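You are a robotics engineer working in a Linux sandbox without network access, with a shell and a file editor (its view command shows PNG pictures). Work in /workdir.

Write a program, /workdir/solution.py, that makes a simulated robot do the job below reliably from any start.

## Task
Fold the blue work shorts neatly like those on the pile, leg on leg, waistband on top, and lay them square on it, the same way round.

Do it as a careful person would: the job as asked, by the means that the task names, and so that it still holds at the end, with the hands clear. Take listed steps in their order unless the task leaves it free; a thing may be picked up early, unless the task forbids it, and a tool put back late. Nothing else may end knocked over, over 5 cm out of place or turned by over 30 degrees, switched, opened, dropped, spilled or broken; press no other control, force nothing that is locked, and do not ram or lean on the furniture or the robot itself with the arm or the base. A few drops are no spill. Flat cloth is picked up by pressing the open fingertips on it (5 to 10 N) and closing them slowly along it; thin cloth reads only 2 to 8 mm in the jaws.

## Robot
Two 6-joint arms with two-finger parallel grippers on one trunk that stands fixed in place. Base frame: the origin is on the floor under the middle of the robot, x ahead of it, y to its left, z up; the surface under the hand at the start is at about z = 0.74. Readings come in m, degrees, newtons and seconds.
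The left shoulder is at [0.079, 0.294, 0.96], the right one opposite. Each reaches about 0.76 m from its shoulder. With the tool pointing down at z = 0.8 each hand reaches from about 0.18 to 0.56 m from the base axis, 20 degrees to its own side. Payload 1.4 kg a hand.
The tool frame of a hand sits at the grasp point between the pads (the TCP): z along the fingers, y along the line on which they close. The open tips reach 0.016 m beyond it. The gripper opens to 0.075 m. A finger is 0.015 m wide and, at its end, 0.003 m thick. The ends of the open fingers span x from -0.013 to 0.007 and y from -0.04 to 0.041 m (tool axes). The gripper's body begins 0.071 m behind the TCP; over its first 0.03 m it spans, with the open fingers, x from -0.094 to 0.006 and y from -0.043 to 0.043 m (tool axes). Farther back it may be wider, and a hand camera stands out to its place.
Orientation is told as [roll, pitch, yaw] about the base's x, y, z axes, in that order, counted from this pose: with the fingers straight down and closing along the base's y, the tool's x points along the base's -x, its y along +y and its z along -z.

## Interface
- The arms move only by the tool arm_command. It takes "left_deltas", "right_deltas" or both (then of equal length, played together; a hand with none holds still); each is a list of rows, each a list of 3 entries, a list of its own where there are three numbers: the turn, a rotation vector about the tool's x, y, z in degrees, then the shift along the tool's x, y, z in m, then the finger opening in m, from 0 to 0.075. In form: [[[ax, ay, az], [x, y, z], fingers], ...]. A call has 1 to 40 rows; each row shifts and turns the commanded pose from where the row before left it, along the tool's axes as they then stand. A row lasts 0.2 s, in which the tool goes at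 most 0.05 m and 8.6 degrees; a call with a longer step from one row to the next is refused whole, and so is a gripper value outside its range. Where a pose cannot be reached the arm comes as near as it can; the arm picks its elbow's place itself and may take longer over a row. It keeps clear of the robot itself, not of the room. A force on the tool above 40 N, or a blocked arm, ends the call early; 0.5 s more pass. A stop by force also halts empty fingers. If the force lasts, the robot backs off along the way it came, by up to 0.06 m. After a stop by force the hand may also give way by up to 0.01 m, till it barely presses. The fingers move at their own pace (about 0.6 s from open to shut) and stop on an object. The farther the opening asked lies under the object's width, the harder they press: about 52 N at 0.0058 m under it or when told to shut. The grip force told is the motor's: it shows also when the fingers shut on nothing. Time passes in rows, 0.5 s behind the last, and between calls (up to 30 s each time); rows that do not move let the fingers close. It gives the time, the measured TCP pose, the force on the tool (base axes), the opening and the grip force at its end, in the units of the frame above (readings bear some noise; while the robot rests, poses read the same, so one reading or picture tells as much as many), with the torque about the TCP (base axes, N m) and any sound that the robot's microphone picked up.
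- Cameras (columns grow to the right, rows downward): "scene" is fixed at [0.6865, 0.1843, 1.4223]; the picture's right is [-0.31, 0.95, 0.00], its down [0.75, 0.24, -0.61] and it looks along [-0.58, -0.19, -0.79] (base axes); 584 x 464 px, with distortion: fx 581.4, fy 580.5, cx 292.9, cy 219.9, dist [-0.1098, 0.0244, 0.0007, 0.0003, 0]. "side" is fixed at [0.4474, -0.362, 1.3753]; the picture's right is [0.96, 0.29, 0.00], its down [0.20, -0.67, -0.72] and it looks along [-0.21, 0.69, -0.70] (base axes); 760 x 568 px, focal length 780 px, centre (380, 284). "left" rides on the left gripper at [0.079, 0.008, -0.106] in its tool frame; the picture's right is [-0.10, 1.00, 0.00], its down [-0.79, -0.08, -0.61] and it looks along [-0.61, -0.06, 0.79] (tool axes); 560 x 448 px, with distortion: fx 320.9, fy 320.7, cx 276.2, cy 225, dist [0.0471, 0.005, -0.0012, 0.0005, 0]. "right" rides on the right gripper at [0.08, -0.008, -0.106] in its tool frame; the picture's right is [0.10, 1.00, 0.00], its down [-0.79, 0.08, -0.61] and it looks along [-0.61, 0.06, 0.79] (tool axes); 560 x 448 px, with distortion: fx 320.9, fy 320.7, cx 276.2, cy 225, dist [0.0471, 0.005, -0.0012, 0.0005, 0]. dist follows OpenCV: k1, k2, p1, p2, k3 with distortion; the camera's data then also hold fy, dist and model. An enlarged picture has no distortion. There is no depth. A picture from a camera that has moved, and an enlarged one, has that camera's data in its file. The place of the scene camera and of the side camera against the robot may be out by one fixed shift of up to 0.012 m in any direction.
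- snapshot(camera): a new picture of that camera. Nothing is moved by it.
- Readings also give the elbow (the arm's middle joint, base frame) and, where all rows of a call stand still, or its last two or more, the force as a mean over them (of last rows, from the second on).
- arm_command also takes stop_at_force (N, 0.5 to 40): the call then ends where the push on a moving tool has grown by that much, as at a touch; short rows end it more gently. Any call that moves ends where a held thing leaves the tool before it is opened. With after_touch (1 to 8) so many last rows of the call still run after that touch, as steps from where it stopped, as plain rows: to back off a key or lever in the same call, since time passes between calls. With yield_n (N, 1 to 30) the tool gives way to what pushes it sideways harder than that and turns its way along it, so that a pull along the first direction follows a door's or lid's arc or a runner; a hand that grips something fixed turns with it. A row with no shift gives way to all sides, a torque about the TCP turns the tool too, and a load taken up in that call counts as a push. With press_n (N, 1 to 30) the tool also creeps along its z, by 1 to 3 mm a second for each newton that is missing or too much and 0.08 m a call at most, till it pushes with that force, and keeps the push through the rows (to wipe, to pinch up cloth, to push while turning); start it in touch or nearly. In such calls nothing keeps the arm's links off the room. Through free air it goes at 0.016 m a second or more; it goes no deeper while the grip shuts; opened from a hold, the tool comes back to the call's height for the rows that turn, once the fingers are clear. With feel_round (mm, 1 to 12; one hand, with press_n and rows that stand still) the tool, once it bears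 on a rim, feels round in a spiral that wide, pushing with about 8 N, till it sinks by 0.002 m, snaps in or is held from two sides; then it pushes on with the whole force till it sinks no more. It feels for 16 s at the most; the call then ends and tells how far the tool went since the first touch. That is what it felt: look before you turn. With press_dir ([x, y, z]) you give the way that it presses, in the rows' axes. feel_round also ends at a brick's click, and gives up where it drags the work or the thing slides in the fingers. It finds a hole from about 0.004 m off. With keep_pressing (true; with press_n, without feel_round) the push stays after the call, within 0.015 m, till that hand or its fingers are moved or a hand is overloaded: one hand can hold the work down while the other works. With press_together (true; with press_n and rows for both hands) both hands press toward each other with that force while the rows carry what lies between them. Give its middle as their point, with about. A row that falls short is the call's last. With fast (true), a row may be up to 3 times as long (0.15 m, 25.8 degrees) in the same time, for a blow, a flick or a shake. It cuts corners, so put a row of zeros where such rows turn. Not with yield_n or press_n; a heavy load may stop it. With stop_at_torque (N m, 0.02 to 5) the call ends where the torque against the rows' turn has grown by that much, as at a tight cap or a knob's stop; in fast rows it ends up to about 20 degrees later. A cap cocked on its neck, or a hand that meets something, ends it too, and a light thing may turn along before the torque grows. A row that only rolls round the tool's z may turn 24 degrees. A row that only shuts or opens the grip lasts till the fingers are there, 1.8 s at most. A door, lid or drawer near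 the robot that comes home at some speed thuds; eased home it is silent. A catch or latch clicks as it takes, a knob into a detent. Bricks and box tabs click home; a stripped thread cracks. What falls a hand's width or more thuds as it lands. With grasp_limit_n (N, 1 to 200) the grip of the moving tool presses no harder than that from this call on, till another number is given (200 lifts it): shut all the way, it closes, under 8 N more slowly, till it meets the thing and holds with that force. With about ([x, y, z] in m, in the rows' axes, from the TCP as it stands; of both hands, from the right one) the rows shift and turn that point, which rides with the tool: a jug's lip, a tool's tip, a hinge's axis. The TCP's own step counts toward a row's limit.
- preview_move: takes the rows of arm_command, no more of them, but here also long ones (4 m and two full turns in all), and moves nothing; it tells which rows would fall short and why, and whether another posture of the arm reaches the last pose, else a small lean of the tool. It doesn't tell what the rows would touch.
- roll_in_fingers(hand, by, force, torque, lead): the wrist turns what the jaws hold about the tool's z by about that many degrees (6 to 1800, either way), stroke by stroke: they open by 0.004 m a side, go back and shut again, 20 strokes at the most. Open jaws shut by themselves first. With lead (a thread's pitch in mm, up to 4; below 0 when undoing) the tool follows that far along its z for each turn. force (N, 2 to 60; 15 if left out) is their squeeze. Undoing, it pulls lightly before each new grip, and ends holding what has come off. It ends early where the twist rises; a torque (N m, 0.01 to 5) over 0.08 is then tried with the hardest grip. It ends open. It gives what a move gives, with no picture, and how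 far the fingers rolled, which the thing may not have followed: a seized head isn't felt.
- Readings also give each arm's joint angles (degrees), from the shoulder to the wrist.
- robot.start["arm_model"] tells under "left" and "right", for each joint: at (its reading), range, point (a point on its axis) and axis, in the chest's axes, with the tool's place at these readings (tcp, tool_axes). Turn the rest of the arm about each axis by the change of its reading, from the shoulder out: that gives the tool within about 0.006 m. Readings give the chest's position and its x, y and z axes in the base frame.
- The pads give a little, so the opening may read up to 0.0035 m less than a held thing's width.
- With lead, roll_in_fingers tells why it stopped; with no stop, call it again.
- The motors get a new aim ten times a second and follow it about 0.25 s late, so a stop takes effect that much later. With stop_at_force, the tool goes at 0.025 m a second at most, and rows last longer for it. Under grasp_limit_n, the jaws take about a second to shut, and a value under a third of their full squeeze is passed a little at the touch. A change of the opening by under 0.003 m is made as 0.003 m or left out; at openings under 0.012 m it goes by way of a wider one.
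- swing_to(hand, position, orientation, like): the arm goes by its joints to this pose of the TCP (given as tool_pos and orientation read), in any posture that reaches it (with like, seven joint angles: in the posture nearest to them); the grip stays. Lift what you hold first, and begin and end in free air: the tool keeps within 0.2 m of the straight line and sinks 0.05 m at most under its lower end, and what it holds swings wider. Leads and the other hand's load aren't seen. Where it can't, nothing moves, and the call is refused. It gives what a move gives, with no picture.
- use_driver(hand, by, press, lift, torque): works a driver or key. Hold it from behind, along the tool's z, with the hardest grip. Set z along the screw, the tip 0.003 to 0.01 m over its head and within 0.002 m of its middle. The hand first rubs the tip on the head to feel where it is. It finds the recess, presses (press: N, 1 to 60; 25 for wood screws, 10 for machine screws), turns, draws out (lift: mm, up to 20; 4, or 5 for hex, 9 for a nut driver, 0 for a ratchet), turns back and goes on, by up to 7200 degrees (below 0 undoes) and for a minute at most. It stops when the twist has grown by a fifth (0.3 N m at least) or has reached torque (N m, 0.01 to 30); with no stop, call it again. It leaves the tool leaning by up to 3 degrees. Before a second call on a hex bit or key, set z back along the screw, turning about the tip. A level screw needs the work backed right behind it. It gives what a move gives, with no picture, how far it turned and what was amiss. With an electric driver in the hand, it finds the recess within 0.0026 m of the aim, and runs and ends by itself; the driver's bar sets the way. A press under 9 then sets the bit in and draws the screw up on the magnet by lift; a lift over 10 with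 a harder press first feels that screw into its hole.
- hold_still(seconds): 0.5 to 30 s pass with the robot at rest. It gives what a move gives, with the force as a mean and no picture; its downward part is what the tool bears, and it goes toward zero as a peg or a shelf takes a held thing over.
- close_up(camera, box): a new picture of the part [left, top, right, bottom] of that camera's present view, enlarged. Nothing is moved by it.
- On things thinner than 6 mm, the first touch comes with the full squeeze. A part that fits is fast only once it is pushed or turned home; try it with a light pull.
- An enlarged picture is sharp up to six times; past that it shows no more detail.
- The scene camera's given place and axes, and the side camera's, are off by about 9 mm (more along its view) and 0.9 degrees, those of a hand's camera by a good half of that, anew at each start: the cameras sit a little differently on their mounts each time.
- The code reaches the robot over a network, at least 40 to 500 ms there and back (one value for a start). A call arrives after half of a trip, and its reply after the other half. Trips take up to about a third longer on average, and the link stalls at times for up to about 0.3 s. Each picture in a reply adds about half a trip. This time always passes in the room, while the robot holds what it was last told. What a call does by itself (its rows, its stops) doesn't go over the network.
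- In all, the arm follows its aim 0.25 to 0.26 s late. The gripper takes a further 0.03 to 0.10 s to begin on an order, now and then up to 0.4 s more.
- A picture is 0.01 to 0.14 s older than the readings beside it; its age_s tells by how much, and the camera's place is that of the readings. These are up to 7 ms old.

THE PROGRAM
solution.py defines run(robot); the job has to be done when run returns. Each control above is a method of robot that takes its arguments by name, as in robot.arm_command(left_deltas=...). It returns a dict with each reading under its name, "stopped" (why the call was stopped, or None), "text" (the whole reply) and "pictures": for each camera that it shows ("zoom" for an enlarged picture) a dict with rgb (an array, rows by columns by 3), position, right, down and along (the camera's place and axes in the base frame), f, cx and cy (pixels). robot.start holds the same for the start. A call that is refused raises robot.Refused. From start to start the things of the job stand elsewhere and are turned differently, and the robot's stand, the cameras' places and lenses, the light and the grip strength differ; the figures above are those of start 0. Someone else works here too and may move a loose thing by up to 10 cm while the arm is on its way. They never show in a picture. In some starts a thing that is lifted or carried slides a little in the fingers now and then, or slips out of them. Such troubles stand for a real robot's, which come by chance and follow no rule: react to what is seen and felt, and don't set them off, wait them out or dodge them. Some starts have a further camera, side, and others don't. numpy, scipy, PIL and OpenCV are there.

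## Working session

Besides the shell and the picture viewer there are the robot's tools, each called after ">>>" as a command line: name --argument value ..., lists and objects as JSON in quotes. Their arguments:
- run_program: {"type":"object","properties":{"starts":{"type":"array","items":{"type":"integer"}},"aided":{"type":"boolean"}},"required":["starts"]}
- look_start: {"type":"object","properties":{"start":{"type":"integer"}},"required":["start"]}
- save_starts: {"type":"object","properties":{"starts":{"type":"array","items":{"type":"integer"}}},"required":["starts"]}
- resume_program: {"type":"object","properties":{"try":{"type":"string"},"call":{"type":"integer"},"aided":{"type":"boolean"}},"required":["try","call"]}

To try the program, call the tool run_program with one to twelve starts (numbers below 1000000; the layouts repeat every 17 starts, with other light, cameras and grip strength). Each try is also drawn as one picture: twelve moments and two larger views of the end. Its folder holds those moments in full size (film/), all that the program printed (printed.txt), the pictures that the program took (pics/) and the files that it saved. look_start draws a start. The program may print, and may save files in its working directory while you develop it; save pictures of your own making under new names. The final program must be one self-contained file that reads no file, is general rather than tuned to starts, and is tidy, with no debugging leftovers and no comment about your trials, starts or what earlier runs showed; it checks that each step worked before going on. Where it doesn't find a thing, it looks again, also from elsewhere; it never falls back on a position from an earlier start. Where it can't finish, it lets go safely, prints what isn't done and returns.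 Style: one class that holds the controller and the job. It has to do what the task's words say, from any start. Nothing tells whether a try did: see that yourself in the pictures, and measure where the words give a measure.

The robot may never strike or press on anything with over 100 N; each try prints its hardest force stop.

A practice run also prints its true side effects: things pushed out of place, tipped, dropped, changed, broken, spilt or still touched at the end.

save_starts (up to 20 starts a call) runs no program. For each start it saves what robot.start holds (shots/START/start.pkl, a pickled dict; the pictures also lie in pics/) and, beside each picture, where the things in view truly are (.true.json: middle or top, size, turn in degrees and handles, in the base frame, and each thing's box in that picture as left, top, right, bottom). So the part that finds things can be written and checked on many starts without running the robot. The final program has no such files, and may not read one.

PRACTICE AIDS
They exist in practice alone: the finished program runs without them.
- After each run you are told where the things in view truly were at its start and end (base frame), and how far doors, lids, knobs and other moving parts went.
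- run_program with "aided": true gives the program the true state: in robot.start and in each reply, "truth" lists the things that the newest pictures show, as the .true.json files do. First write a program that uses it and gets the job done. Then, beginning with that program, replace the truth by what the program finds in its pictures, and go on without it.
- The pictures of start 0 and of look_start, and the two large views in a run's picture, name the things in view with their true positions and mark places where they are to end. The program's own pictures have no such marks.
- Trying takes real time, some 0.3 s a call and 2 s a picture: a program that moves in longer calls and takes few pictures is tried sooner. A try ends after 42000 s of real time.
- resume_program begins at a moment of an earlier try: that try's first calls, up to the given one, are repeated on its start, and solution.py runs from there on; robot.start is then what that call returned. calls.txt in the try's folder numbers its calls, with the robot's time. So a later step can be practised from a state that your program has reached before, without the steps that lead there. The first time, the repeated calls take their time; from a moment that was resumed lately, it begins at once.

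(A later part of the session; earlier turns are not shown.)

```bash
cd /workdir && cat dev/plans.py dev/plans2.py dev/ctl2.py dev/e7.py dev/e5.py dev/e8.py
```

```text
ZT=0.742
def plan_pinch(tips,yaw,lean=(0,0),turn=(1.5,1.5),lw=(0.3,0.3),floor=ZT):
    nom=np.array([[[*tips[k],yaw,0,lean[k]] for k in range(2)]],float)
    w=np.array([[[300,300,300,turn[k],100,lw[k]] for k in range(2)]])
    return optimise(nom,w,0,floor=floor,margin=0.017)
def plan_halve(S0,end,psi,top=0.32):
    W=int(S0[1,0]>S0[0,0]);span=np.linalg.norm(S0[0,:3]-S0[1,:3])-0.003;f,l=unit(psi),unit(psi+90)
    H=np.array([*end,ZT]);rows=[]
    for h,uh,uw in[(top,.35,.25),(.27,.31,.235),(.22,.26,.22),(.17,.205,.195),(.12,.15,.15),(.07,.095,.095),(.03,.045,.045),(.012,0,0)]:
        if W: uw=uh
        a=H-uh*l+[0,0,h];d=l*(uh-uw)+f*np.sqrt(span**2-(uh-uw)**2);y=heading(d)
        k=-25*(1-h/top)
        rows.append([[*(a+d),y,k,S0[W,5]],[*a,y,k,S0[1-W,5]]][::1-2*W])
    lay=np.array(rows);t=np.array([0,.12,.3,.5,.7,.87])[:,None,None]
    up=S0+(lay[0]-S0)*t**1.5;up[...,2]=(S0+(lay[0]-S0)*t)[...,2]
    nom=np.r_[up,lay];w=np.tile([1.,1.,10.,0.,0.25,0.5],(len(nom),2,1));w[0]=300;w[-2:,:,:2]=2;w[1:7,:,:2]=0.7
    sm=np.tile([3,3,3,.7,.7,.7],(len(nom)-1,2,1));sm[6:,:,:2]=8
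    return optimise(nom,w,sm,taut(span,1-2*W))
def plan_cross(S0,goal,psi,zp=0.772,top=0.27,stiff=8.):
    """goal: where the left tips should end"""
    span=np.linalg.norm(S0[0,:3]-S0[1,:3])-0.003;f,l=unit(psi),unit(psi+90)
    A=np.array([*goal,zp]);rows=[]
    for h,u in[(top,.30),(.22,.26),(.17,.21),(.12,.155),(.07,.1),(.035,.05),(.015,0)]:
        a=A+u*f+[0,0,h];k=30*(1-h/top)
        rows.append([[*a,psi-90,k,S0[0,5]],[*(a-span*l),psi-90,k,S0[1,5]]])
    lay=np.array(rows);t=np.array([0,.25,.5,.75,.95,1,1])[:,None,None];u=np.array([0,0,.03,.12,.3,.55,.8])[:,None,None]
    up=S0+(lay[0]-S0)*u;up[...,2]=(S0+(lay[0]-S0)*t)[...,2]
    nom=np.r_[up,lay];w=np.tile([.5,.5,10.,0.,0.2,0.4],(len(nom),2,1));w[0]=300;w[-1,:,:2]=2
    sm=np.tile([2,2,3,.7,.7,.7],(len(nom)-1,2,1));sm[7:,:,:2]=stiff
    fl=np.r_[np.full(5,ZT),np.full(9,zp)]
    return optimise(nom,w,sm,taut(span,-1,0.7),floor=fl)
ZT=0.742
def width(s): return np.interp(s,*HALF[4:-1].T)
def pinch_plan(tips,yaw,turn_w,lean=(20,20),floor=ZT,free=(),move=300):
    nom=np.array([[[*tips[k],yaw[k],0,lean[k]] for k in range(2)]],float)
    w=np.array([[[move,move,300,turn_w[k],100,0.15] for k in range(2)]])
    return optimise(nom,w,0,floor=floor,margin=0.017)
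ARC=np.array([[.62,.62],[.35,.86],[.03,1.],[-.17,.88],[-.45,.66],[-.74,.43],[-.92,.23],[-.99,.07]])
def flip_nominal(base,held,S0,endyaw=0):
    nom=np.zeros((len(ARC),2,6));t=np.linspace(0,1,len(ARC))
    for k in(0,1):
        s,r=held[k]
        nom[:,k,:2]=place(base,np.c_[np.full(len(ARC),s),r*ARC[:,0]]);nom[:,k,2]=ZT+r*ARC[:,1]
        nom[:,k,3]=base[2]+(S0[k,3]-base[2])*(1-t);nom[:,k,4]=30*t;nom[:,k,5]=S0[k,5]*(1-t*(k==1))
    if endyaw: nom[:,1,3]=S0[1,3]+(base[2]+endyaw-S0[1,3])*t;nom[:,1,4]=0;nom[:,1,5]=S0[1,5]+(45-S0[1,5])*t
    return nom
def flip_plan(base,held,S0,endyaw=0):
    nom=flip_nominal(base,held,S0,endyaw)
    w=np.tile([2.,1.5,2.,0.12,0.1,0.08],(len(nom),2,1));w[-2:,:,:3]=8;w[-2:,:,3:5]=0.2
    return optimise(nom,w,[1,1,1,.3,.3,.3])+(nom,)
def raised(S,d): return S+np.array([0,0,d,0,0,0])
def handview(c,h,pic,rd=None):
    rd=rd or c.last;p,R=np.array(rd[h+'_tool_pos']),rpy(rd[h+'_orientation']);return View(pic,p+R@TIP,R@c.mount[h])
def views(c,*cams):
    out=[]
    for k in cams:
        for pic in c.snap(k): out.append(handview(c,k,pic) if k in HANDS else View(pic))
    return out
def truepose(c):
    K=np.array(c.truth()[0]['own_corners'])[:,:2];a=heading(K[2]-K[1])-heading(np.array([0.48,0.118]))
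    return np.r_[K[1]-turn(a)@[0,-0.317],a]
def one_plan(c,k,tips,yaw,turn_w=0.3,lean=25,floor=ZT,move=300,other=None):
    nom=c.now()[None].copy()
    if other is not None: nom[0,1-k]=other
    nom[0,k]=[*tips,yaw,0,lean];w=np.full((1,2,6),300.);w[0,k]=[move,move,300,turn_w,100,0.15]
    S,M,_=optimise(nom,w,0,floor=floor,margin=0.012);c.say('plan',S[0,k],worst(M));return S[0]
def down_of(c,k): return (c.pose(HANDS[k])[1].T@[0,0,-1.]).tolist()
def touch(c,k,force):
    c.send(np.array([c.now()]*3),[list(c.grip)]*3,'press',(k,),press_n=force,press_dir=down_of(c,k))
def gather(c,k,force,step,sign):
    """sign: the finger (+1: on the tool's +y) that stays where it is"""
    h=HANDS[k]
    for _ in range(3):
        w0=c.last[h+'_grip_width'];ws=np.r_[np.arange(w0-step,0.011,-step),0.];S=np.array([c.now()]*len(ws));R=tool(S[0,k])[1]
        S[:,k,:2]+=sign*np.outer(w0-np.maximum(ws,0.006),R[:2,1])/2
        if c.send(S,[[w,w] for w in ws],'shut',(k,),press_n=force,press_dir=down_of(c,k)): break
    return c.last[h+'_grip_width']>0.0008
LOOK=np.array([[0.40,0.33,1.06,-45,5,22],[0.40,-0.25,1.06,45,-5,22]])
def pinch_at(c,k,pose,spot,yaw,w0,sign,step,poly=SPREAD,force=7,hover=True):
    """spot: garment coordinates of the finger that stays"""
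    def aim(pose):
        y=pose[2]+yaw
        for _ in range(2):
            tip=np.r_[place(pose,spot),ZT]-sign*w0/2*unit(y+90);S=one_plan(c,k,tip,pose[2]+yaw,move=8);y=S[k,3]
        return S
    S=aim(pose);g=[None,None];g[k]=w0
    H=S.copy();H[k,2]+=0.05
    c.travel(H,'hover',clear=0.83,hands=(k,),grip=g,hold=1)
    v=views(c,HANDS[k]);p,cov,C=fit(v,poly,pose,loose=(0.02,4),near=0.25,gates=(0.04,0.025,0.015,0.01,0.007));c.say('local',p,cov,np.sqrt(np.diag(C)),'err',np.degrees(v[0].err[:3]),v[0].err[5]);c.tr()
    S=aim(p);S[k,2]+=0.012
    c.play([S],'aim',hold=1,hands=(k,));touch(c,k,force);c.snap(HANDS[k])
    n=c.now()[k];held=local(p,n[:2]+sign*w0/2*unit(n[3]+90)[:2])
    ok=gather(c,k,force,step,sign);c.say('held',held,'now',local(p,c.now()[k,:2]),ok);c.snap(HANDS[k]);c.tr()
    return ok,held,p
def job(c):
    calib(c)
    V=VARS[min(VARS,key=lambda k:np.abs(np.array(k)-fp(c.r.start)).sum())];c.say('variant',V)
    slide,wh,sw,ww,out,step,endyaw,sweep=V
    st=c.r.start;W=[handview(c,h,st['pictures'][h]) for h in HANDS]+[View(st['pictures'][k]) for k in('scene','side') if k in st['pictures']]
    c.travel(LOOK,'look');W+=views(c,'left','right')
    pose,cov,_=fit(W,SPREAD,search(W,SPREAD,range(-30,31,5))[0]);c.say('pose',pose,cov,truepose(c))
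    corner=place(pose,[0.05,0.295]);short=corner[1]-0.33
    if short>0.015 and slide=='push':
        S=one_plan(c,1,[max(0.255,corner[0]),0.31,ZT],75,lean=40);S[1,2]+=0.012
        c.travel(S,'hover',clear=0.83,hands=(1,),grip=(None,0.03),hold=1);touch(c,1,4)
        S=c.now();S[1,:2]+=[0.02,-short];c.play([S],'slide',speed=0.012,hands=(1,),press_n=4,press_dir=down_of(c,1))
        c.play([raised(c.now(),0.06)],'up',hands=(1,));W=views(c,'left','right','scene','side');c.tr()
        pose=fit(W,SPREAD,pose+[0.02,-short,0],keep=lambda P,N:P[:,1]>0)[0];c.say('pose',pose,truepose(c))
    if short>0.015 and slide=='pinch':
        ok,held,p=pinch_at(c,1,pose,[0.08,0.32-pose[1]],75,0.05,-1,step)
        S=c.now();A=raised(S,0.03);A[1,1]-=0.02;B=A.copy();B[1,1]-=short;C=raised(B,-0.02)
        c.play([A,B,C],'draw',speed=0.025,hands=(1,));c.play([c.now()],'open',grip=(None,0.05),hands=(1,));c.play([raised(c.now(),0.06)],'up',hands=(1,))
        W=views(c,'left','right','scene','side');c.tr()
        K=np.array(c.truth()[0]['own_corners'])[0,:2];hp=pose.copy();hp[:2]+=K-place(pose,[0,0.317])
    else: hp=pose
    sh=max(wh-0.006,0.243+wh/2-place(hp,[0,0.3])[0])
    ok,hem,p=pinch_at(c,1,hp,[sh,0.292],72,wh,-1,step)
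    if not ok: raise Stop('hem empty')
    ok,waist,p=pinch_at(c,0,pose,[sw-(0.01 if sw<0.44 else 0),width(sw)+out-ww],-5 if sw>0.44 else -20,ww,-1,step)
    if not ok: raise Stop('waist empty')
    held=[waist,hem]
    base=np.array([max(0.195,pose[0]-0.045),max(pose[1],0.04+0.35*pose[1]),0.])
    while np.linalg.norm(place(base,waist*[1,-1])-[0.06,0.3])>0.67: base[2]+=1
    S,M,_,nom=flip_plan(base,held,c.now());c.say('base',base,worst(M))
    A=c.now();A[:,:3]+=(S[0,:,:3]-A[:,:3])*[0.1,0.0,0.55];A[:,3:]+=(S[0,:,3:]-A[:,3:])*0.4;A[1,1]-=0.03
    P,M,_=optimise(np.array([c.now(),A,S[0]]),np.array([300,1,300.])[:,None,None]*[1,1,1,.2,.2,.2],0.1);c.say(worst(M))
    if not c.play(P[1:],'lift',speed=0.03): raise Stop('lift')
    c.snap('left','right','scene','side');c.tr();base=truepose(c);c.say('base now',base)
    S0=c.now();S,M,_,nom=flip_plan(base,held,S0,endyaw)
    if not c.play(S[1:3],'apex',speed=0.03): raise Stop('apex')
    c.snap('scene','side')
    if not c.play(S[3:6],'over',speed=0.03): raise Stop('over')
    v=views(c,'left','right');c.snap('scene','side');c.tr();base=truepose(c);c.say('base now',base)
    S,M,_,nom=flip_plan(base,held,S0,endyaw);c.say('short',(S-nom)[-1,:,:3].ravel())
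    for k in(0,1):
        p,cov,C=fit(v[k:k+1],SPREAD,base,loose=(0.02,3),near=0.3,gates=(0.04,0.025,0.015,0.01,0.007),keep=lambda P,N:P[:,1]<-0.08)
        d=place(p,held[k]*[1,-1])-place(base,held[k]*[1,-1]);c.say('local',k,d,cov)
        if np.linalg.norm(d)<0.025: S[6:,k,:2]+=d
    c.play(S[6:],'lay',speed=0.025,hold=1);c.snap('left','right','scene','side');c.tr()
    c.play([c.now()],'open',grip=(0.04,0.04),hold=1);c.snap('left','right')
    A=c.now();A[1,:3]+=sweep*unit(base[2]-90);B=raised(A,0.06);B[0,0]-=0.02
    c.play([A,B],'up',speed=0.025)
    c.travel([[0.42,0.33,1.05,-50,5,25],[0.40,-0.27,1.05,45,-5,25]],'look',clear=0.85,grip=(0.075,0.075));c.snap('left','right','scene','side');c.tr()
    K=np.array(c.truth()[0]['own_corners'])[:,:2];b=truepose(c);print(V,'hem',local(b,K[0])-[0,-0.317],'waist',local(b,K[3])-[0.48,-0.199],'top',c.truth()[0]['top_z'])
LOOK=np.array([[0.40,0.33,1.06,-45,5,22],[0.40,-0.25,1.06,45,-5,22]])
def raised(S,d): return S+np.array([0,0,d,0,0,0])
def job(c):
    calib(c)
    t=c.truth()[0]; x0=t['own_corners'][0][0]; yc=t['neck'][1]
    lay,sh,press,order,px,py=VARS[min(VARS,key=lambda k:np.abs(np.array(k)-fp(c.r.start)).sum())]; c.say('variant',lay,sh,press,order)
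    c.travel(LOOK,'look'); c.snap('left','right')
    sw=0.42;back=(x0+sh-0.27) if order=='pull' else 0
    S,M,_=plan_pinch([[x0+sw-back,yc,ZT],[x0+sh,yc,ZT]],0,(35,0),(1,10));c.say('pinch',S[0],worst(M));S=S[0]
    if order=='pull':
        S1=plan_pinch([LOOK[0,:3],[x0+sh,yc,ZT]],0,(35,0),(1,10))[0][0];S1[0]=LOOK[0];S[1]=S1[1]
    both=(0,1) if order!='pull' else (1,)
    c.travel(raised(S,0.016),'hover',clear=0.82,hands=both,hold=1)
    pic=fixed(c,'right',c.snap('right')[0]); c.snap('left')
    ys=np.arange(yc-0.05,yc+0.05,0.0005)
    uv=proj(pic,np.c_[np.full(len(ys),x0+sh-0.008),ys,np.full(len(ys),0.742)]).round().astype(int)
    g=ys[chroma(pic['rgb'])[0][uv[:,1],uv[:,0]]<-0.13];S[1,1]=(g.min()+g.max())/2;c.say('gap',g.min(),g.max())
    c.play([raised(S,0.007)],'aim',hold=1,hands=both)
    c.press(both,press); c.snap('right')
    if order=='both': c.close((0,1),0.004,press)
    else:
        c.close((1,),0.004,press)
        if order=='pull':
            c.snap('right');c.tr()
            S=plan_pinch([[x0+sw-back,yc,ZT],[x0+sh-back,yc,ZT]],0,(35,0),(1,10))[0][0]
            c.play([raised(S,0.008)],'pull',speed=0.02,hands=(1,));c.snap('left');c.tr()
            t=c.truth()[0];n=np.array(t['neck']);d=n-c.now()[1,:3];d[2]=0;S[0,:2]=(n-d/np.linalg.norm(d)*(0.48-sw))[:2]
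            c.travel(raised(S,0.016),'hover',clear=0.82,hands=(0,),hold=1);c.snap('left')
            c.play([raised(S,0.007)],'aim',hold=1,hands=(0,));c.press((0,),press)
        c.close((0,),0.004,press)
    c.snap('left','right'); c.tr()
    if min(c.last['left_grip_width'],c.last['right_grip_width'])<0.0005: raise Stop('empty')
    P,M,_=plan_halve(c.now(),(max(0.29,x0+0.06),min(.12,yc+.2)),12);c.say(worst(M))
    if not c.play(P[1:3],'lift',speed=0.03): raise Stop('lift')
    c.snap('right');c.tr()
    if not c.play(P[3:7],'hang',speed=0.035): raise Stop('hang')
    c.snap('left','right','scene','side');c.tr()
    if not c.play(P[7:],'lay',speed=0.03): raise Stop('lay')
    c.snap('left','right');c.tr()
    S=c.now();c.play([S],'open',grip=(0.05,0.05),hold=1)
    c.travel(LOOK,'look',clear=0.82,grip=(0.075,0.075)); c.snap('left','right','scene','side'); c.tr()
    t=c.truth()[0];K=np.array(t['own_corners']);n=np.array(t['neck'])
    if np.linalg.norm(K[0]-K[1])>0.06 or np.linalg.norm(K[2]-K[3])>0.06: raise Stop('halves')
    hc=(K[0]+K[1])/2;psi=heading(n-hc)-np.degrees(np.arctan2(0.317,0.48));f,l=unit(psi),unit(psi+90)
    a=n-0.274*f;a[2]=ZT+0.002
    S,M,_=plan_pinch([a-0.03*l,a-0.255*l],psi-90,(30,0));S=S[0];c.say('psi',psi,S,worst(M))
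    c.travel(raised(S,0.02),'hover',clear=0.84,hold=1);c.snap('left','right')
    c.play([raised(S,0.008)],'aim',hold=1);c.press((0,1),press);c.close((0,1),0.004,press);c.snap('left','right');c.tr()
    P,M,_=plan_cross(c.now(),(px-0.139,py+0.158-0.03),0);c.say(worst(M))
    if not c.play(P[1:3],'lift',speed=0.03): raise Stop('lift')
    c.snap('left','right','scene');c.tr()
    if not c.play(P[3:8],'hang',speed=0.035): raise Stop('hang')
    c.snap('left','right','scene','side');c.tr()
    if not c.play(P[8:],'lay',speed=0.03): raise Stop('lay')
    c.snap('left','right');c.tr()
    S=c.now();c.play([S],'open',grip=(0.05,0.05),hold=1)
    c.travel([[0.42,py+0.42,1.05,-85,5,30],[0.25,py+0.03,1.05,0,-18,15]],'look',clear=0.86,grip=(0.075,0.075)); c.snap('left','right','scene','side'); c.tr()
def job(c):
    calib(c);pose=truepose(c) if c.truth() else None
    st=c.r.start;rng=np.random.default_rng(int(st['pictures']['scene']['rgb'].sum())%1000)
    P=sample(SPREAD,0.02)[0];X=np.c_[place(pose,P),np.full(len(P),ZT)]
    def cover(k,s):
        h=HANDS[k];pic=st['pictures'][h];R0=rpy(st[h+'_orientation']);p,R=tool(s);T=R@R0.T;Rc,C=RC(pic)
        uv=proj(pic,X,Rc@T.T,p+T@(C-np.array(st[h+'_tool_pos'])))
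        return ((uv[:,0]>5)&(uv[:,0]<555)&(uv[:,1]>5)&(uv[:,1]<230)).mean()
    for i in range(14):
        while True:
            S=np.array([[rng.uniform(.25,.6),rng.uniform(-.3,.45)*sg,rng.uniform(.86,1.08),rng.uniform(-120,120),rng.uniform(-25,25),rng.uniform(-20,40)] for sg in(1,-1)])
            if S[0,1]-S[1,1]>0.2 and margins(S[None]).min()>0.025 and min(cover(0,S[0]),cover(1,S[1]))>0.33: break
        try: c.travel(S,'pose',clear=0.86,hold=1)
        except Stop: pass
        c.snap('left','right')
```

```bash
cd /workdir && cat dev/calib_an.py dev/fake2.py dev/lp.py dev/orth.py; cat tmp/t3.py tmp/t4.py; cat runs/012_start2/log.txt | cut -c1-260 | head -80
```

```text
import glob
for n in 'core cam vis1 vis2'.split(): exec(open(f'/workdir/dev/{n}.py').read())
def chain(model,rd,h):
    q=np.array(rd[h+'_joint angles']);T=np.eye(3);o=np.zeros(3);A=[];P=[]
    for a,p,q0,qi in zip(model['axis'],model['point'],model['at'],q):
        if not np.any(a): continue
        a=T@a;p=T@p+o;A.append(a);P.append(p+[0,0,0.96]);D=Rot.from_rotvec(a*np.radians(qi-q0)).as_matrix();T=D@T;o=D@(o-p)+p
    return np.array(A),np.array(P),T@model['tcp']+o+[0,0,0.96]
def pnp(v,pose):
    P,N=sample(SPREAD);k=~((P[:,0]>0.44)&(np.abs(P[:,1])>0.15));P,N=P[k],N[k];tree=cKDTree(np.c_[P,0.06*N]);sig=np.array([.1]*3+[.03]*3);x=np.zeros(6)
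    for gate in np.repeat([.1,.07,.04,.025,.015,.01,.006],3):
        f=lambda y,r:local(pose,v.ground(r,TABLE,y*sig)[0])
        t=v.ground(v.rays,TABLE,x*sig)[1];q=f(x,v.rays);n=f(x,v.out)-q;n/=np.linalg.norm(n,axis=1,keepdims=True)+1e-12
        j=tree.query(np.c_[q,0.06*n])[1];ok=(np.linalg.norm(q-P[j],axis=1)<gate+0.002)&((n*N[j]).sum(1)>0.5)&(t<0.9);j=j[ok];rays=v.rays[ok]
        res=lambda y:((f(y,rays)-P[j])*N[j]).sum(1);r=res(x);J=np.stack([(res(x+1e-3*e)-r)/1e-3 for e in np.eye(6)],1)
        w=(t[ok]/v.K[0,0]*3/0.02)/(0.001+0.002*t[ok])**2/(1+(3*r/gate)**2);H=J.T@(J*w[:,None])
        x-=np.linalg.solve(H+np.eye(6),J.T@(w*r)+x)
    return x*sig,H/np.outer(sig,sig),ok.mean(),r.std()
if __name__=='__main__':
  D=[]
  for run in sorted(glob.glob('/workdir/runs/013_*')):
    n=int(run.split('start')[1]);st=pickle.load(open(f'/workdir/shots/{n}/start.pkl','rb'));L=pickle.load(open(run+'/log.pkl','rb'))
    t=[t for e in L for t in e['truth'] if t['name']=='blue work shorts'][0];tp=np.array([t['own_corners'][0][0],t['neck'][1],0])
    for h in HANDS:
        mount=mount_shift(st['pictures'][h],np.array(st[h+'_tool_pos']),rpy(st[h+'_orientation']),0.075);prev=np.array(st[h+'_joint angles'])
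        for e in L:
            if e['cam']!=h: continue
            rd=e['read'];p,R=np.array(rd[h+'_tool_pos']),rpy(rd[h+'_orientation']);v=View(e['pic'],p+R@TIP,R@mount)
            err,H,frac,rms=pnp(v,tp);A,P,tcp=chain(st['arm_model'][h],rd,h);J=np.c_[A,np.cross(A,v.pivot-P)].T;q=np.array(rd[h+'_joint angles'])
            D.append(dict(n=n,h=h,err=err,H=H,J=J,A=A,P=P,R=R,tip=v.pivot,q=np.delete(q,2),dq=np.delete(q-prev,2),frac=frac,rms=rms,fk=tcp-p,mount=mount));prev=q
            if n==6 and h=='left' or n==11 and h=='right': print(n,h,np.delete(q,2).round().astype(int),'rot',np.degrees(err[:3]).round(1),'mm',(1000*err[3:]).round(),'dq',np.degrees(np.linalg.solve(J,err)).round(1),'%.2f %.1f'%(frac,1000*rms),(1000*(tcp-p)).round())
  pickle.dump(D,open('/workdir/tmp/calib.pkl','wb'))
import sys,pickle,json,glob,numpy as np,os
from scipy.spatial.transform import Rotation as Rot
ns={};exec(open('/workdir/solution.py').read(),ns)
class Fake:
    class Refused(Exception): pass
    def __init__(s,n):
        s.start=pickle.load(open(f'/workdir/shots/{n}/start.pkl','rb'));T={}
        for f in glob.glob(f'/workdir/shots/{n}/pics/*.true.json'):
            j=json.load(open(f)); j=j if isinstance(j,list) else j.get('things',j)
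            for t in j: T[t['name'],tuple(t['centre'])]=t
        s.start['truth']=list(T.values());s.o=dict(s.start);s.o['text']='';s.o['stopped']=None;s.n=0
    def arm_command(s,left_deltas=None,right_deltas=None,**kw):
        o=dict(s.o);n=0
        for h,rows in(('left',left_deltas),('right',right_deltas)):
            if rows is None: continue
            p=np.array(o[h+'_tool_pos']);R=ns['rpy'](o[h+'_orientation']);n=len(rows);assert 1<=n<=40
            for a,d,g in rows:
                assert np.linalg.norm(d)<=0.05 and np.linalg.norm(a)<=8.6 and 0<=g<=0.075,(h,a,d,g)
                p=p+R@d;R=R@Rot.from_rotvec(a,degrees=True).as_matrix()
            o[h+'_tool_pos']=p.tolist();o[h+'_orientation']=ns['to_rpy'](R).tolist();o[h+'_grip_width']=max(g,0.004)
        o['time_s']+=0.2*n+0.5;s.o=o;return o
    def snapshot(s,camera):
        if camera not in s.start['pictures']: raise s.Refused()
        p=dict(s.start['pictures'][camera])
        if camera in('left','right'):
            R0=ns['rpy'](s.start[camera+'_orientation']);p0=np.array(s.start[camera+'_tool_pos']);R=ns['rpy'](s.o[camera+'_orientation']);T=R@R0.T
            for k in('right','down','along'): p[k]=T@p[k]
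            p['position']=np.array(s.o[camera+'_tool_pos'])+T@(np.array(p['position'])-p0);p['rgb']=np.zeros_like(p['rgb'])+np.uint8([200,150,100])
        tr=json.loads(json.dumps(s.start['truth']))
        if 0:
            for t in tr:
                if t['name']=='blue work shorts': t['own_corners']=[[0.25,-0.18,0.745]]*2+[[0.69,0.02,0.745]]*2;t['neck']=[0.645,0.225,0.745]
        return dict(pictures={camera:p},truth=tr)
os.chdir('/workdir/tmp')
for n in sys.argv[1:]:
    ns['run'](Fake(n));print(n,''.join(l[:200].rstrip()+'\n' for l in open('log.txt') if 'snap' not in l and 'truth' not in l and (len(sys.argv)==2 or 'tight' in l or 'STOP' in l)))
"""lp.py W COLS run:idx,idx,... : pictures from log.pkl ; run:f3 film frame"""
import sys,pickle,glob,cv2
sys.path.insert(0,'/workdir/dev');from mont import mont
ims=[]
for a in sys.argv[3:]:
    run,ix=a.split(':');run='/workdir/runs/'+run.replace('_','_start')
    for i in ix.split(','):
        if i[0]=='f': f=sorted(glob.glob(run+'/film/*'))[int(i[1:])];im=cv2.imread(f);t=f.split('/')[-1]
        else:
            L=pickle.load(open(run+'/log.pkl','rb'));e=L[int(i)] if i[0]!='n' else [e for e in L if e['n']==int(i[1:])][0];im=e['pic']['rgb'][...,::-1].copy();t=f"{e['cam']} #{e['n']}"
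        cv2.putText(im,a.split(':')[0]+' '+t,(4,22),0,0.7,(0,0,255),2);ims.append(im)
mont(ims,'/workdir/tmp/a.png',int(sys.argv[1]),int(sys.argv[2]))
import sys,pickle
exec(open('/workdir/dev/core.py').read());exec(open('/workdir/dev/cam.py').read())
def grid(im,box,res):
    im=np.ascontiguousarray(im)
    for x in np.arange(np.ceil(box[0]*10)/10,box[1],0.1):
        r=min(int((box[1]-x)/res),im.shape[0]-1);im[r,::3]=(255,0,0);cv2.putText(im,'%.1f'%x,(2,r-2),0,0.4,(255,0,0),1)
    for y in np.arange(np.ceil(box[2]*10)/10,box[3],0.1):
        c=min(int((box[3]-y)/res),im.shape[1]-1);im[::3,c]=(255,0,0);cv2.putText(im,'%.1f'%y,(c+2,12),0,0.4,(255,0,0),1)
    return im
def sheet(items,box,res=0.002,cols=3,z=0.744):
    ims=[]
    for run,n in items:
        L=pickle.load(open(f'/workdir/runs/{run}/log.pkl','rb'));e=L[n]
        im=grid(ortho(e['pic'],z,box,res),box,res);cv2.putText(im,f"{run} {e['cam']} {e['n']}",(30,im.shape[0]-6),0,0.45,(255,255,0),1);ims.append(im)
    while len(ims)%cols: ims.append(ims[0]*0)
    cv2.imwrite('/workdir/tmp/a.png',np.vstack([np.hstack(ims[i:i+cols]) for i in range(0,len(ims),cols)])[...,::-1])
import pickle,numpy as np
np.set_printoptions(suppress=True,precision=2,linewidth=170)
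D=[d for d in pickle.load(open('/workdir/tmp/calib.pkl','rb')) if d['frac']>0.6 and d['rms']<0.002]
Z=np.zeros((3,3));I=np.eye(3);deg=np.pi/180
def azf(d): t=d['A'][1];return np.c_[np.cross(t,[0,0,1]),t,[0,0,1]]
def grav(d):
    P=d['P'];pts=[(1,(P[1]+P[2])/2,1.0),(2,(P[2]+P[3])/2,0.9),(3,P[4],0.4),(5,(P[5]+d['tip'])/2,0.9)]
    return np.array([sum(m*9.8*np.cross(c-P[j],[0,0,-1])@d['A'][j] for l,c,m in pts if l>=j) for j in range(6)])
B=dict(
 joint=lambda d:d['J']*4*deg,
 jrot=lambda d:np.r_[d['J'][:3],np.zeros((3,6))]*3*deg,
 jpos=lambda d:np.r_[np.zeros((3,6)),d['J'][3:]]*1*deg,
 jsmall=lambda d:d['J']*0.7*deg,
 mrot=lambda d:np.r_[d['R'],Z]*0.6*deg,
 Mrot=lambda d:np.r_[d['R'],Z]*4*deg,
 mpos=lambda d:np.r_[Z,d['R']]*0.003,
 Mpos=lambda d:np.r_[Z,d['R']]*0.015,
 azrot=lambda d:np.r_[azf(d),Z]*4*deg,
 azpos=lambda d:np.r_[Z,azf(d)]*0.006,
 brot=lambda d:np.r_[I,Z]*4*deg,
 bpos=lambda d:np.r_[Z,I]*0.006,
 grav=lambda d:d['J']*grav(d)*0.5*deg,
 gsign=lambda d:d['J']*np.tanh(grav(d)/0.1)*0.7*deg,
 back=lambda d:d['J']*np.tanh(d['dq']/2)*0.5*deg)
N=np.diag(np.r_[[0.3*deg]*3,[0.002]*3]**2)
for names in ['','joint mrot mpos','joint Mrot Mpos','joint mrot mpos grav','joint mrot mpos back','joint mrot mpos gsign','jrot mrot mpos','jrot jpos mrot mpos','jrot jpos mrot mpos bpos','jrot jsmall mrot mpos','jrot jsmall mrot mpos grav','jrot jsmall mrot mpos back','azrot azpos mrot mpos','azrot jsmall mrot mpos','brot bpos mrot mpos','Mrot Mpos','joint Mrot Mpos bpos']:
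    E=[];ev=0
    for key in sorted({(d['n'],d['h']) for d in D}):
        G=[d for d in D if (d['n'],d['h'])==key];F=[np.concatenate([np.zeros((6,1))]+[B[k](d) for k in names.split()],1) for d in G];W=[np.linalg.inv(np.linalg.inv(d['H']+np.eye(6))+N) for d in G]
        for i,d in enumerate(G):
            H=np.eye(F[0].shape[1])+sum(F[j].T@W[j]@F[j] for j in range(len(G)) if j!=i);g=sum(F[j].T@W[j]@G[j]['err'] for j in range(len(G)) if j!=i)
            r=d['err']-F[i]@np.linalg.solve(H,g);E.append(np.r_[r[:3]/deg,r[3:]*1000,r@W[i]@r])
    E=np.array(E);print('%-32s'%names,'median abs',np.median(np.abs(E),0),'90%',np.percentile(np.abs(E),90,axis=0))
print(len(D))
src=open('/workdir/tmp/t3.py').read().split('for names in')[0];exec(src)
D0=D;exec(open('/workdir/dev/calib_an.py').read().split('if __name__')[0]);D=D0
def mk(st,rd,h):
    p,R=np.array(rd[h+'_tool_pos']),rpy(rd[h+'_orientation']);A,P,_=chain(st['arm_model'][h],rd,h);tip=p+R@TIP
    return dict(A=A,P=P,R=R,tip=tip,J=np.c_[A,np.cross(A,tip-P)].T,p=p)
REF={}
B['ref']=lambda d:d['J']@REF['M']
np.set_printoptions(suppress=True,precision=1,linewidth=170)
models=['joint mrot mpos bpos','ref jsmall mrot mpos bpos','ref jsmall mrot mpos bpos grav','jrot jpos mrot mpos bpos']
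for n in(6,9,11,14,15,7):
  st=pickle.load(open(f'/workdir/shots/{n}/start.pkl','rb'));L=pickle.load(open(f'/workdir/runs/012_start{n}/log.pkl','rb'))
  for h in HANDS:
    REF['M']=np.linalg.inv(mk(st,st,h)['J'])@np.diag([3.5*deg]*3+[0.005]*3)
    G=[d for d in D if (d['n'],d['h'])==(n,h)];W=[np.linalg.inv(np.linalg.inv(d['H']+np.eye(6))+N) for d in G]
    T=[mk(st,e['read'],h) for e in L if e['cam']==h and e['read'][h+'_tool_pos'][2]<0.778 and e['read'][h+'_grip_width']>0.02][:1]
    out=[]
    for names in models:
        f=lambda d:np.concatenate([B[k](d) for k in names.split()],1);F=[f(d) for d in G]
        th=np.linalg.solve(np.eye(F[0].shape[1])+sum(a.T@w@a for a,w in zip(F,W)),sum(a.T@w@d['err'] for a,w,d in zip(F,W,G)))
        for t in T:
            e=f(t)@th;out.append('%s %s'%(e[:3]/deg,e[3:]*1000))
        if names==models[1]: dq=(REF['M']@th[:6]+th[6:12]*0.7*deg)/deg;bp=th[18:21]*6
    for t in T: print(n,h,'dq',dq,'base',bp,'touch z err %.0f'%(1000*(0.742-(t['p']+t['R']@[0.007,0,0.016])[2])),'\n     ',' | '.join(out))
variant ('none', 0.04, 0.455, 0.05, 0.008, 0.006, 0, 0.04)
#1 look t=3.8 wall=10 | [0.401 0.33  1.06 ] [-44.   6.  22.] F[-4. -1. -4.] w0.0749 0 | [ 0.4   -0.249  1.06 ] [44. -5. 22.] F[-0.  0. -2.] w0.0749 0 
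    snap ('left',) 2
    snap ('right',) 3
pose [ 0.192 -0.013  0.198] 0.9801980198019802 [ 0.194 -0.01   0.113]
plan [ 0.244  0.286  0.742 72.203  0.    28.67 ] [('Rstretch', 0.012)]
plan [ 0.244  0.286  0.742 72.203  0.    28.67 ] [('Rstretch', 0.012)]
#4 hover t=9.5 wall=26 | [0.401 0.331 1.06 ] [-44.   6.  22.] F[-2. -1. -3.] w0.0749 0 | [0.237 0.284 0.798] [73.  0. 29.] F[-3. -8.  0.] w0.0399 0 
    snap ('right',) 5
local [ 0.196 -0.014 -0.469] 0.10231023102310231 [0.012 0.007 2.175] err [ 0.46   1.709 -0.039] -0.002025831292151605
    truth [[0.195, 0.307, 0.746], [0.195, -0.327, 0.746], [0.675, -0.208, 0.747], [0.674, 0.185, 0.751]] neck [0.675, -0.01, 0.742] top 0.758 open 1.0 box [[0.195, 0.307], [0.195, -0.327], [0.675, -0.208], [0.674, 0.185]]
plan [ 0.251  0.284  0.742 71.535  0.    28.817] [('Rstretch', 0.012)]
plan [ 0.251  0.284  0.742 71.535  0.    28.816] [('Rstretch', 0.012)]
#6 aim t=11.8 wall=46 | [0.401 0.331 1.06 ] [-44.   6.  22.] F[-2. -0. -2.] w0.0749 0 | [0.25  0.283 0.754] [72.  0. 28.] F[1. 2. 2.] w0.0399 0 
#7 press t=13.3 wall=97 | [0.401 0.331 1.06 ] [-44.   6.  22.] F[-2. -1. -2.] w0.0749 0 | [0.252 0.286 0.75 ] [71. -0. 29.] F[1. 4. 7.] w0.0399 0 
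    snap ('right',) 8
#9 shut t=15.9 wall=180 | [0.401 0.331 1.06 ] [-44.   6.  22.] F[-2. -0. -1.] w0.0749 0 | [0.265 0.288 0.749] [71.  1. 31.] F[1. 5. 8.] w0.0019 56 
held [0.072 0.293] now [0.067 0.302] True
    snap ('right',) 10
    truth [[0.223, 0.294, 0.761], [0.197, -0.327, 0.745], [0.672, -0.204, 0.745], [0.67, 0.19, 0.75]] neck [0.671, -0.005, 0.742] top 0.761 open 1.0 box [[0.216, 0.298], [0.197, -0.327], [0.672, -0.204], [0.67, 0.19]]
plan [  0.619   0.196   0.742 -33.682  -0.     45.888] [('arm', 0.011)]
plan [  0.622   0.199   0.742 -34.135  -0.     45.925] [('arm', 0.011)]
#11 hover t=20.6 wall=301 | [0.619 0.197 0.794] [-35.  -0.  46.] F[-5.  0.  2.] w0.0502 0 | [0.265 0.288 0.749] [71.  1. 31.] F[0. 3. 7.] w0.0019 56 
    snap ('left',) 12
local [ 0.197 -0.015  0.832] 0.052805280528052806 [0.011 0.014 1.994] err [ 0.63   0.853 -0.679] -0.0016574395508114665
    truth [[0.223, 0.294, 0.761], [0.197, -0.327, 0.745], [0.672, -0.204, 0.745], [0.67, 0.19, 0.75]] neck [0.671, -0.005, 0.742] top 0.761 open 1.0 box [[0.216, 0.298], [0.197, -0.327], [0.672, -0.204], [0.67, 0.19]]
plan [  0.622   0.198   0.742 -33.618  -0.     45.889] [('arm', 0.011)]
plan [  0.626   0.201   0.742 -33.838  -0.     45.928] [('arm', 0.011)]
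#13 aim t=23.1 wall=364 | [0.625 0.198 0.753] [-34.  -0.  46.] F[-4.  0.  3.] w0.0502 0 | [0.265 0.288 0.749] [71.  1. 31.] F[-1.  2.  7.] w0.0019 56 
#14 press t=24.7 wall=402 | [0.627 0.197 0.746] [-34.   0.  46.] F[-5.  1.  3.] w0.0502 0 | [0.265 0.288 0.749] [71.  1. 31.] F[-1.  2.  8.] w0.0019 56 
    snap ('left',) 15
#16 shut t=28.2 wall=524 | [0.627 0.178 0.743] [-34.   1.  50.] F[-0.  2.  7.] w0.0023 13 | [0.266 0.288 0.749] [71.  1. 31.] F[-3. -4.  7.] w0.0019 56 
held [0.419 0.186] now [0.433 0.187] True
    snap ('left',) 17
    truth [[0.225, 0.294, 0.761], [0.197, -0.317, 0.744], [0.671, -0.204, 0.745], [0.669, 0.187, 0.75]] neck [0.675, -0.006, 0.742] top 0.761 open 1.0 box [[0.217, 0.298], [0.197, -0.317], [0.671, -0.204], [0.669, 0.187]]
base [ 0.195  0.036 18.   ] [('arm', 0.014), ('arm', 0.015), ('Rq4', 0.052), ('Rq4', 0.068), ('Lstretch', 0.089), ('Lstretch', 0.046), ('Lstretch', 0.014), ('Lfloor', 0.014)]
[('Lfloor', 0.005), ('arm', 0.014), ('arm', 0.014)]
#18 lift t=31.7 wall=606 | [0.548 0.275 0.847] [-34.  -3.  47.] F[-4. -2. -1.] w0.0023 13 | [0.209 0.228 0.911] [72. -0. 30.] F[ 1.  1. -4.] w0.0019 56 
    snap ('left', 'right', 'scene', 'side') 22
    truth [[0.157, 0.228, 0.895], [0.267, -0.293, 0.744], [0.698, -0.052, 0.747], [0.588, 0.288, 0.847]] neck [0.647, 0.137, 0.744] top 0.911 open 0.91 box [[0.162, 0.244], [0.267, -0.293], [0.698, -0.052], [0.588, 0.288]]
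base now [ 0.183  0.013 15.401]
#23 apex t=37.4 wall=720 | [0.584 0.127 0.929] [-24.   6.  50.] F[-7.  3. -1.] w0.0023 13 | [0.25  0.037 1.037] [55.  8. 22.] F[3. 5. 2.] w0.0019 56 
    snap ('scene', 'side') 25
#26 over t=41.9 wall=800 | [ 0.627 -0.008  0.821] [-8. 14. 51.] F[-9.  7. -0.] w0.0023 13 | [ 0.31  -0.177  0.865] [32. 22.  9.] F[0. 1. 0.] w0.0019 56 
    snap ('left',) 27
    snap ('right',) 28
    snap ('scene', 'side') 30
    truth [[0.263, -0.159, 0.867], [0.267, -0.293, 0.744], [0.698, -0.052, 0.747], [0.658, 0.008, 0.837]] neck [0.648, 0.137, 0.742] top 0.874 open 0.53 box [[0.198, -0.005], [0.267, -0.293], [0.698, -0.052], [0.645, 0.147]]
base now [ 0.183  0.013 15.401]
short [-0.001  0.001  0.002  0.    -0.    -0.   ]
local 0 [0. 0.] 0.0
local 1 [ 0.003 -0.002] 0.497737556561086
#31 lay t=47.3 wall=913 | [ 0.636 -0.05   0.76 ] [-9. 10. 52.] F[-3.  2.  2.] w0.0023 13 | [ 0.329 -0.247  0.765] [15. 30. -0.] F[-2.  2.  1.] w0.0019 56 
    snap ('left', 'right', 'scene', 'side') 35
    truth [[0.3, -0.237, 0.795], [0.267, -0.293, 0.744], [0.698, -0.052, 0.747], [0.663, -0.041, 0.784]] neck [0.648, 0.135, 0.749] top 0.795 open 0.51 box [[0.194, -0.019], [0.267, -0.293], [0.698, -0.052], [0.648, 0.135]]
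#36 open t=51.3 wall=997 | [ 0.635 -0.05   0.759] [-9. 10. 52.] F[ 1. -1.  0.] w0.0403 0 | [ 0.329 -0.247  0.764] [15. 30. -0.] F[-0.  1.  1.] w0.0399 0 
    snap ('left', 'right') 38
#39 up t=54.6 wall=1049 | [ 0.616 -0.052  0.816] [-10.  10.  52.] F[ 8. -6. -2.] w0.0403 0 | [ 0.341 -0.287  0.821] [15. 31. -0.] F[ 2.  0. -3.] w0.0399 0 
#40 look t=58.5 wall=1060 | [0.418 0.329 1.054] [-49.   5.  25.] F[-3. -1. -3.] w0.0749 0 | [ 0.401 -0.267  1.051] [45. -5. 24.] F[ 0. -0. -2.] w0.0749 0 
    snap ('left', 'right', 'scene', 'side') 44
    truth [[0.277, -0.248, 0.776], [0.267, -0.293, 0.743], [0.698, -0.052, 0.746], [0.676, -0.045, 0.771]] neck [0.648, 0.135, 0.747] top 0.777 open 0.52 box [[0.194, -0.018], [0.267, -0.293], [0.698, -0.052], [0.648, 0.135]]
```

View /workdir/start0/pics/000_scene.png

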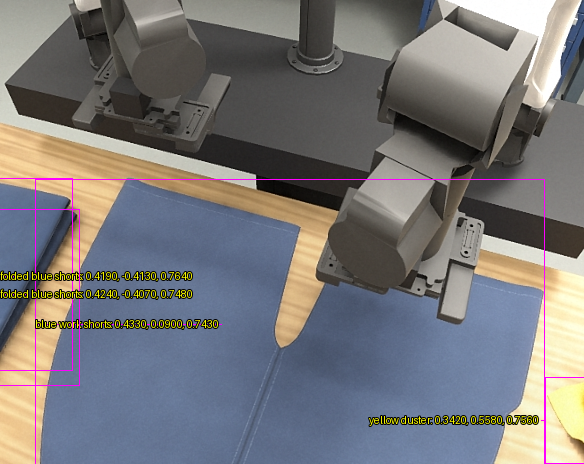

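View /workdir/start0/pics/000_side.png

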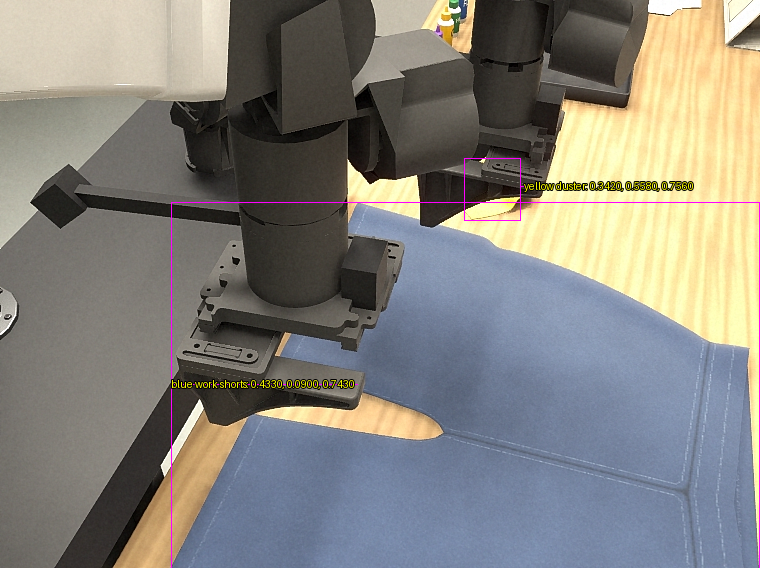

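```bash
cd /workdir && python3 - <<'E'
import pickle
for n in (2,7,0,5,9):
    L=pickle.load(open(f'runs/012_start{n}/log.pkl','rb'))
    print(n,[(i,e['n'],e['cam']) for i,e in enumerate(L)][-14:])
E
ls runs/012_start2 runs/012_start2/film; cat runs/012_start2/printed.txt; ls runs/009_start0 runs/010_start7 runs/011_start5; python3 dev/lp.py 500 3 012_2:n41,n42,n43,n44,f9,f11
```

```text
2 [(14, 27, 'left'), (15, 28, 'right'), (16, 29, 'scene'), (17, 30, 'side'), (18, 32, 'left'), (19, 33, 'right'), (20, 34, 'scene'), (21, 35, 'side'), (22, 37, 'left'), (23, 38, 'right'), (24, 41, 'left'), (25, 42, 'right'), (26, 43, 'scene'), (27, 44, 'side')]
7 [(18, 35, 'left'), (19, 36, 'right'), (20, 37, 'scene'), (21, 38, 'side'), (22, 40, 'left'), (23, 41, 'right'), (24, 42, 'scene'), (25, 43, 'side'), (26, 45, 'left'), (27, 46, 'right'), (28, 49, 'left'), (29, 50, 'right'), (30, 51, 'scene'), (31, 52, 'side')]
0 [(18, 35, 'left'), (19, 36, 'right'), (20, 37, 'scene'), (21, 38, 'side'), (22, 40, 'left'), (23, 41, 'right'), (24, 42, 'scene'), (25, 43, 'side'), (26, 45, 'left'), (27, 46, 'right'), (28, 49, 'left'), (29, 50, 'right'), (30, 51, 'scene'), (31, 52, 'side')]
5 [(21, 41, 'left'), (22, 42, 'right'), (23, 43, 'scene'), (24, 44, 'side'), (25, 46, 'left'), (26, 47, 'right'), (27, 48, 'scene'), (28, 49, 'side'), (29, 51, 'left'), (30, 52, 'right'), (31, 55, 'left'), (32, 56, 'right'), (33, 57, 'scene'), (34, 58, 'side')]
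9 [(21, 41, 'left'), (22, 42, 'right'), (23, 43, 'scene'), (24, 44, 'side'), (25, 46, 'left'), (26, 47, 'right'), (27, 48, 'scene'), (28, 49, 'side'), (29, 51, 'left'), (30, 52, 'right'), (31, 55, 'left'), (32, 56, 'right'), (33, 57, 'scene'), (34, 58, 'side')]
runs/012_start2:
calls.txt
film
film.png
log.pkl
log.txt
pics
printed.txt
solution.py

runs/012_start2/film:
00_0s.png
01_5s.png
02_12s.png
03_21s.png
04_28s.png
05_34s.png
06_43s.png
07_44s.png
08_49s.png
09_55s.png
10_60s.png
11_61s.png
('none', 0.04, 0.455, 0.05, 0.008, 0.006, 0, 0.04) hem [0.022 0.041] waist [-0.02   0.012] top 0.777
runs/009_start0:
calls.txt
film
film.png
log.pkl
log.txt
pics
printed.txt
solution.py

runs/010_start7:
calls.txt
film
film.png
log.pkl
log.txt
pics
printed.txt
solution.py

runs/011_start5:
calls.txt
film
film.png
log.pkl
log.txt
pics
printed.txt
solution.py
```

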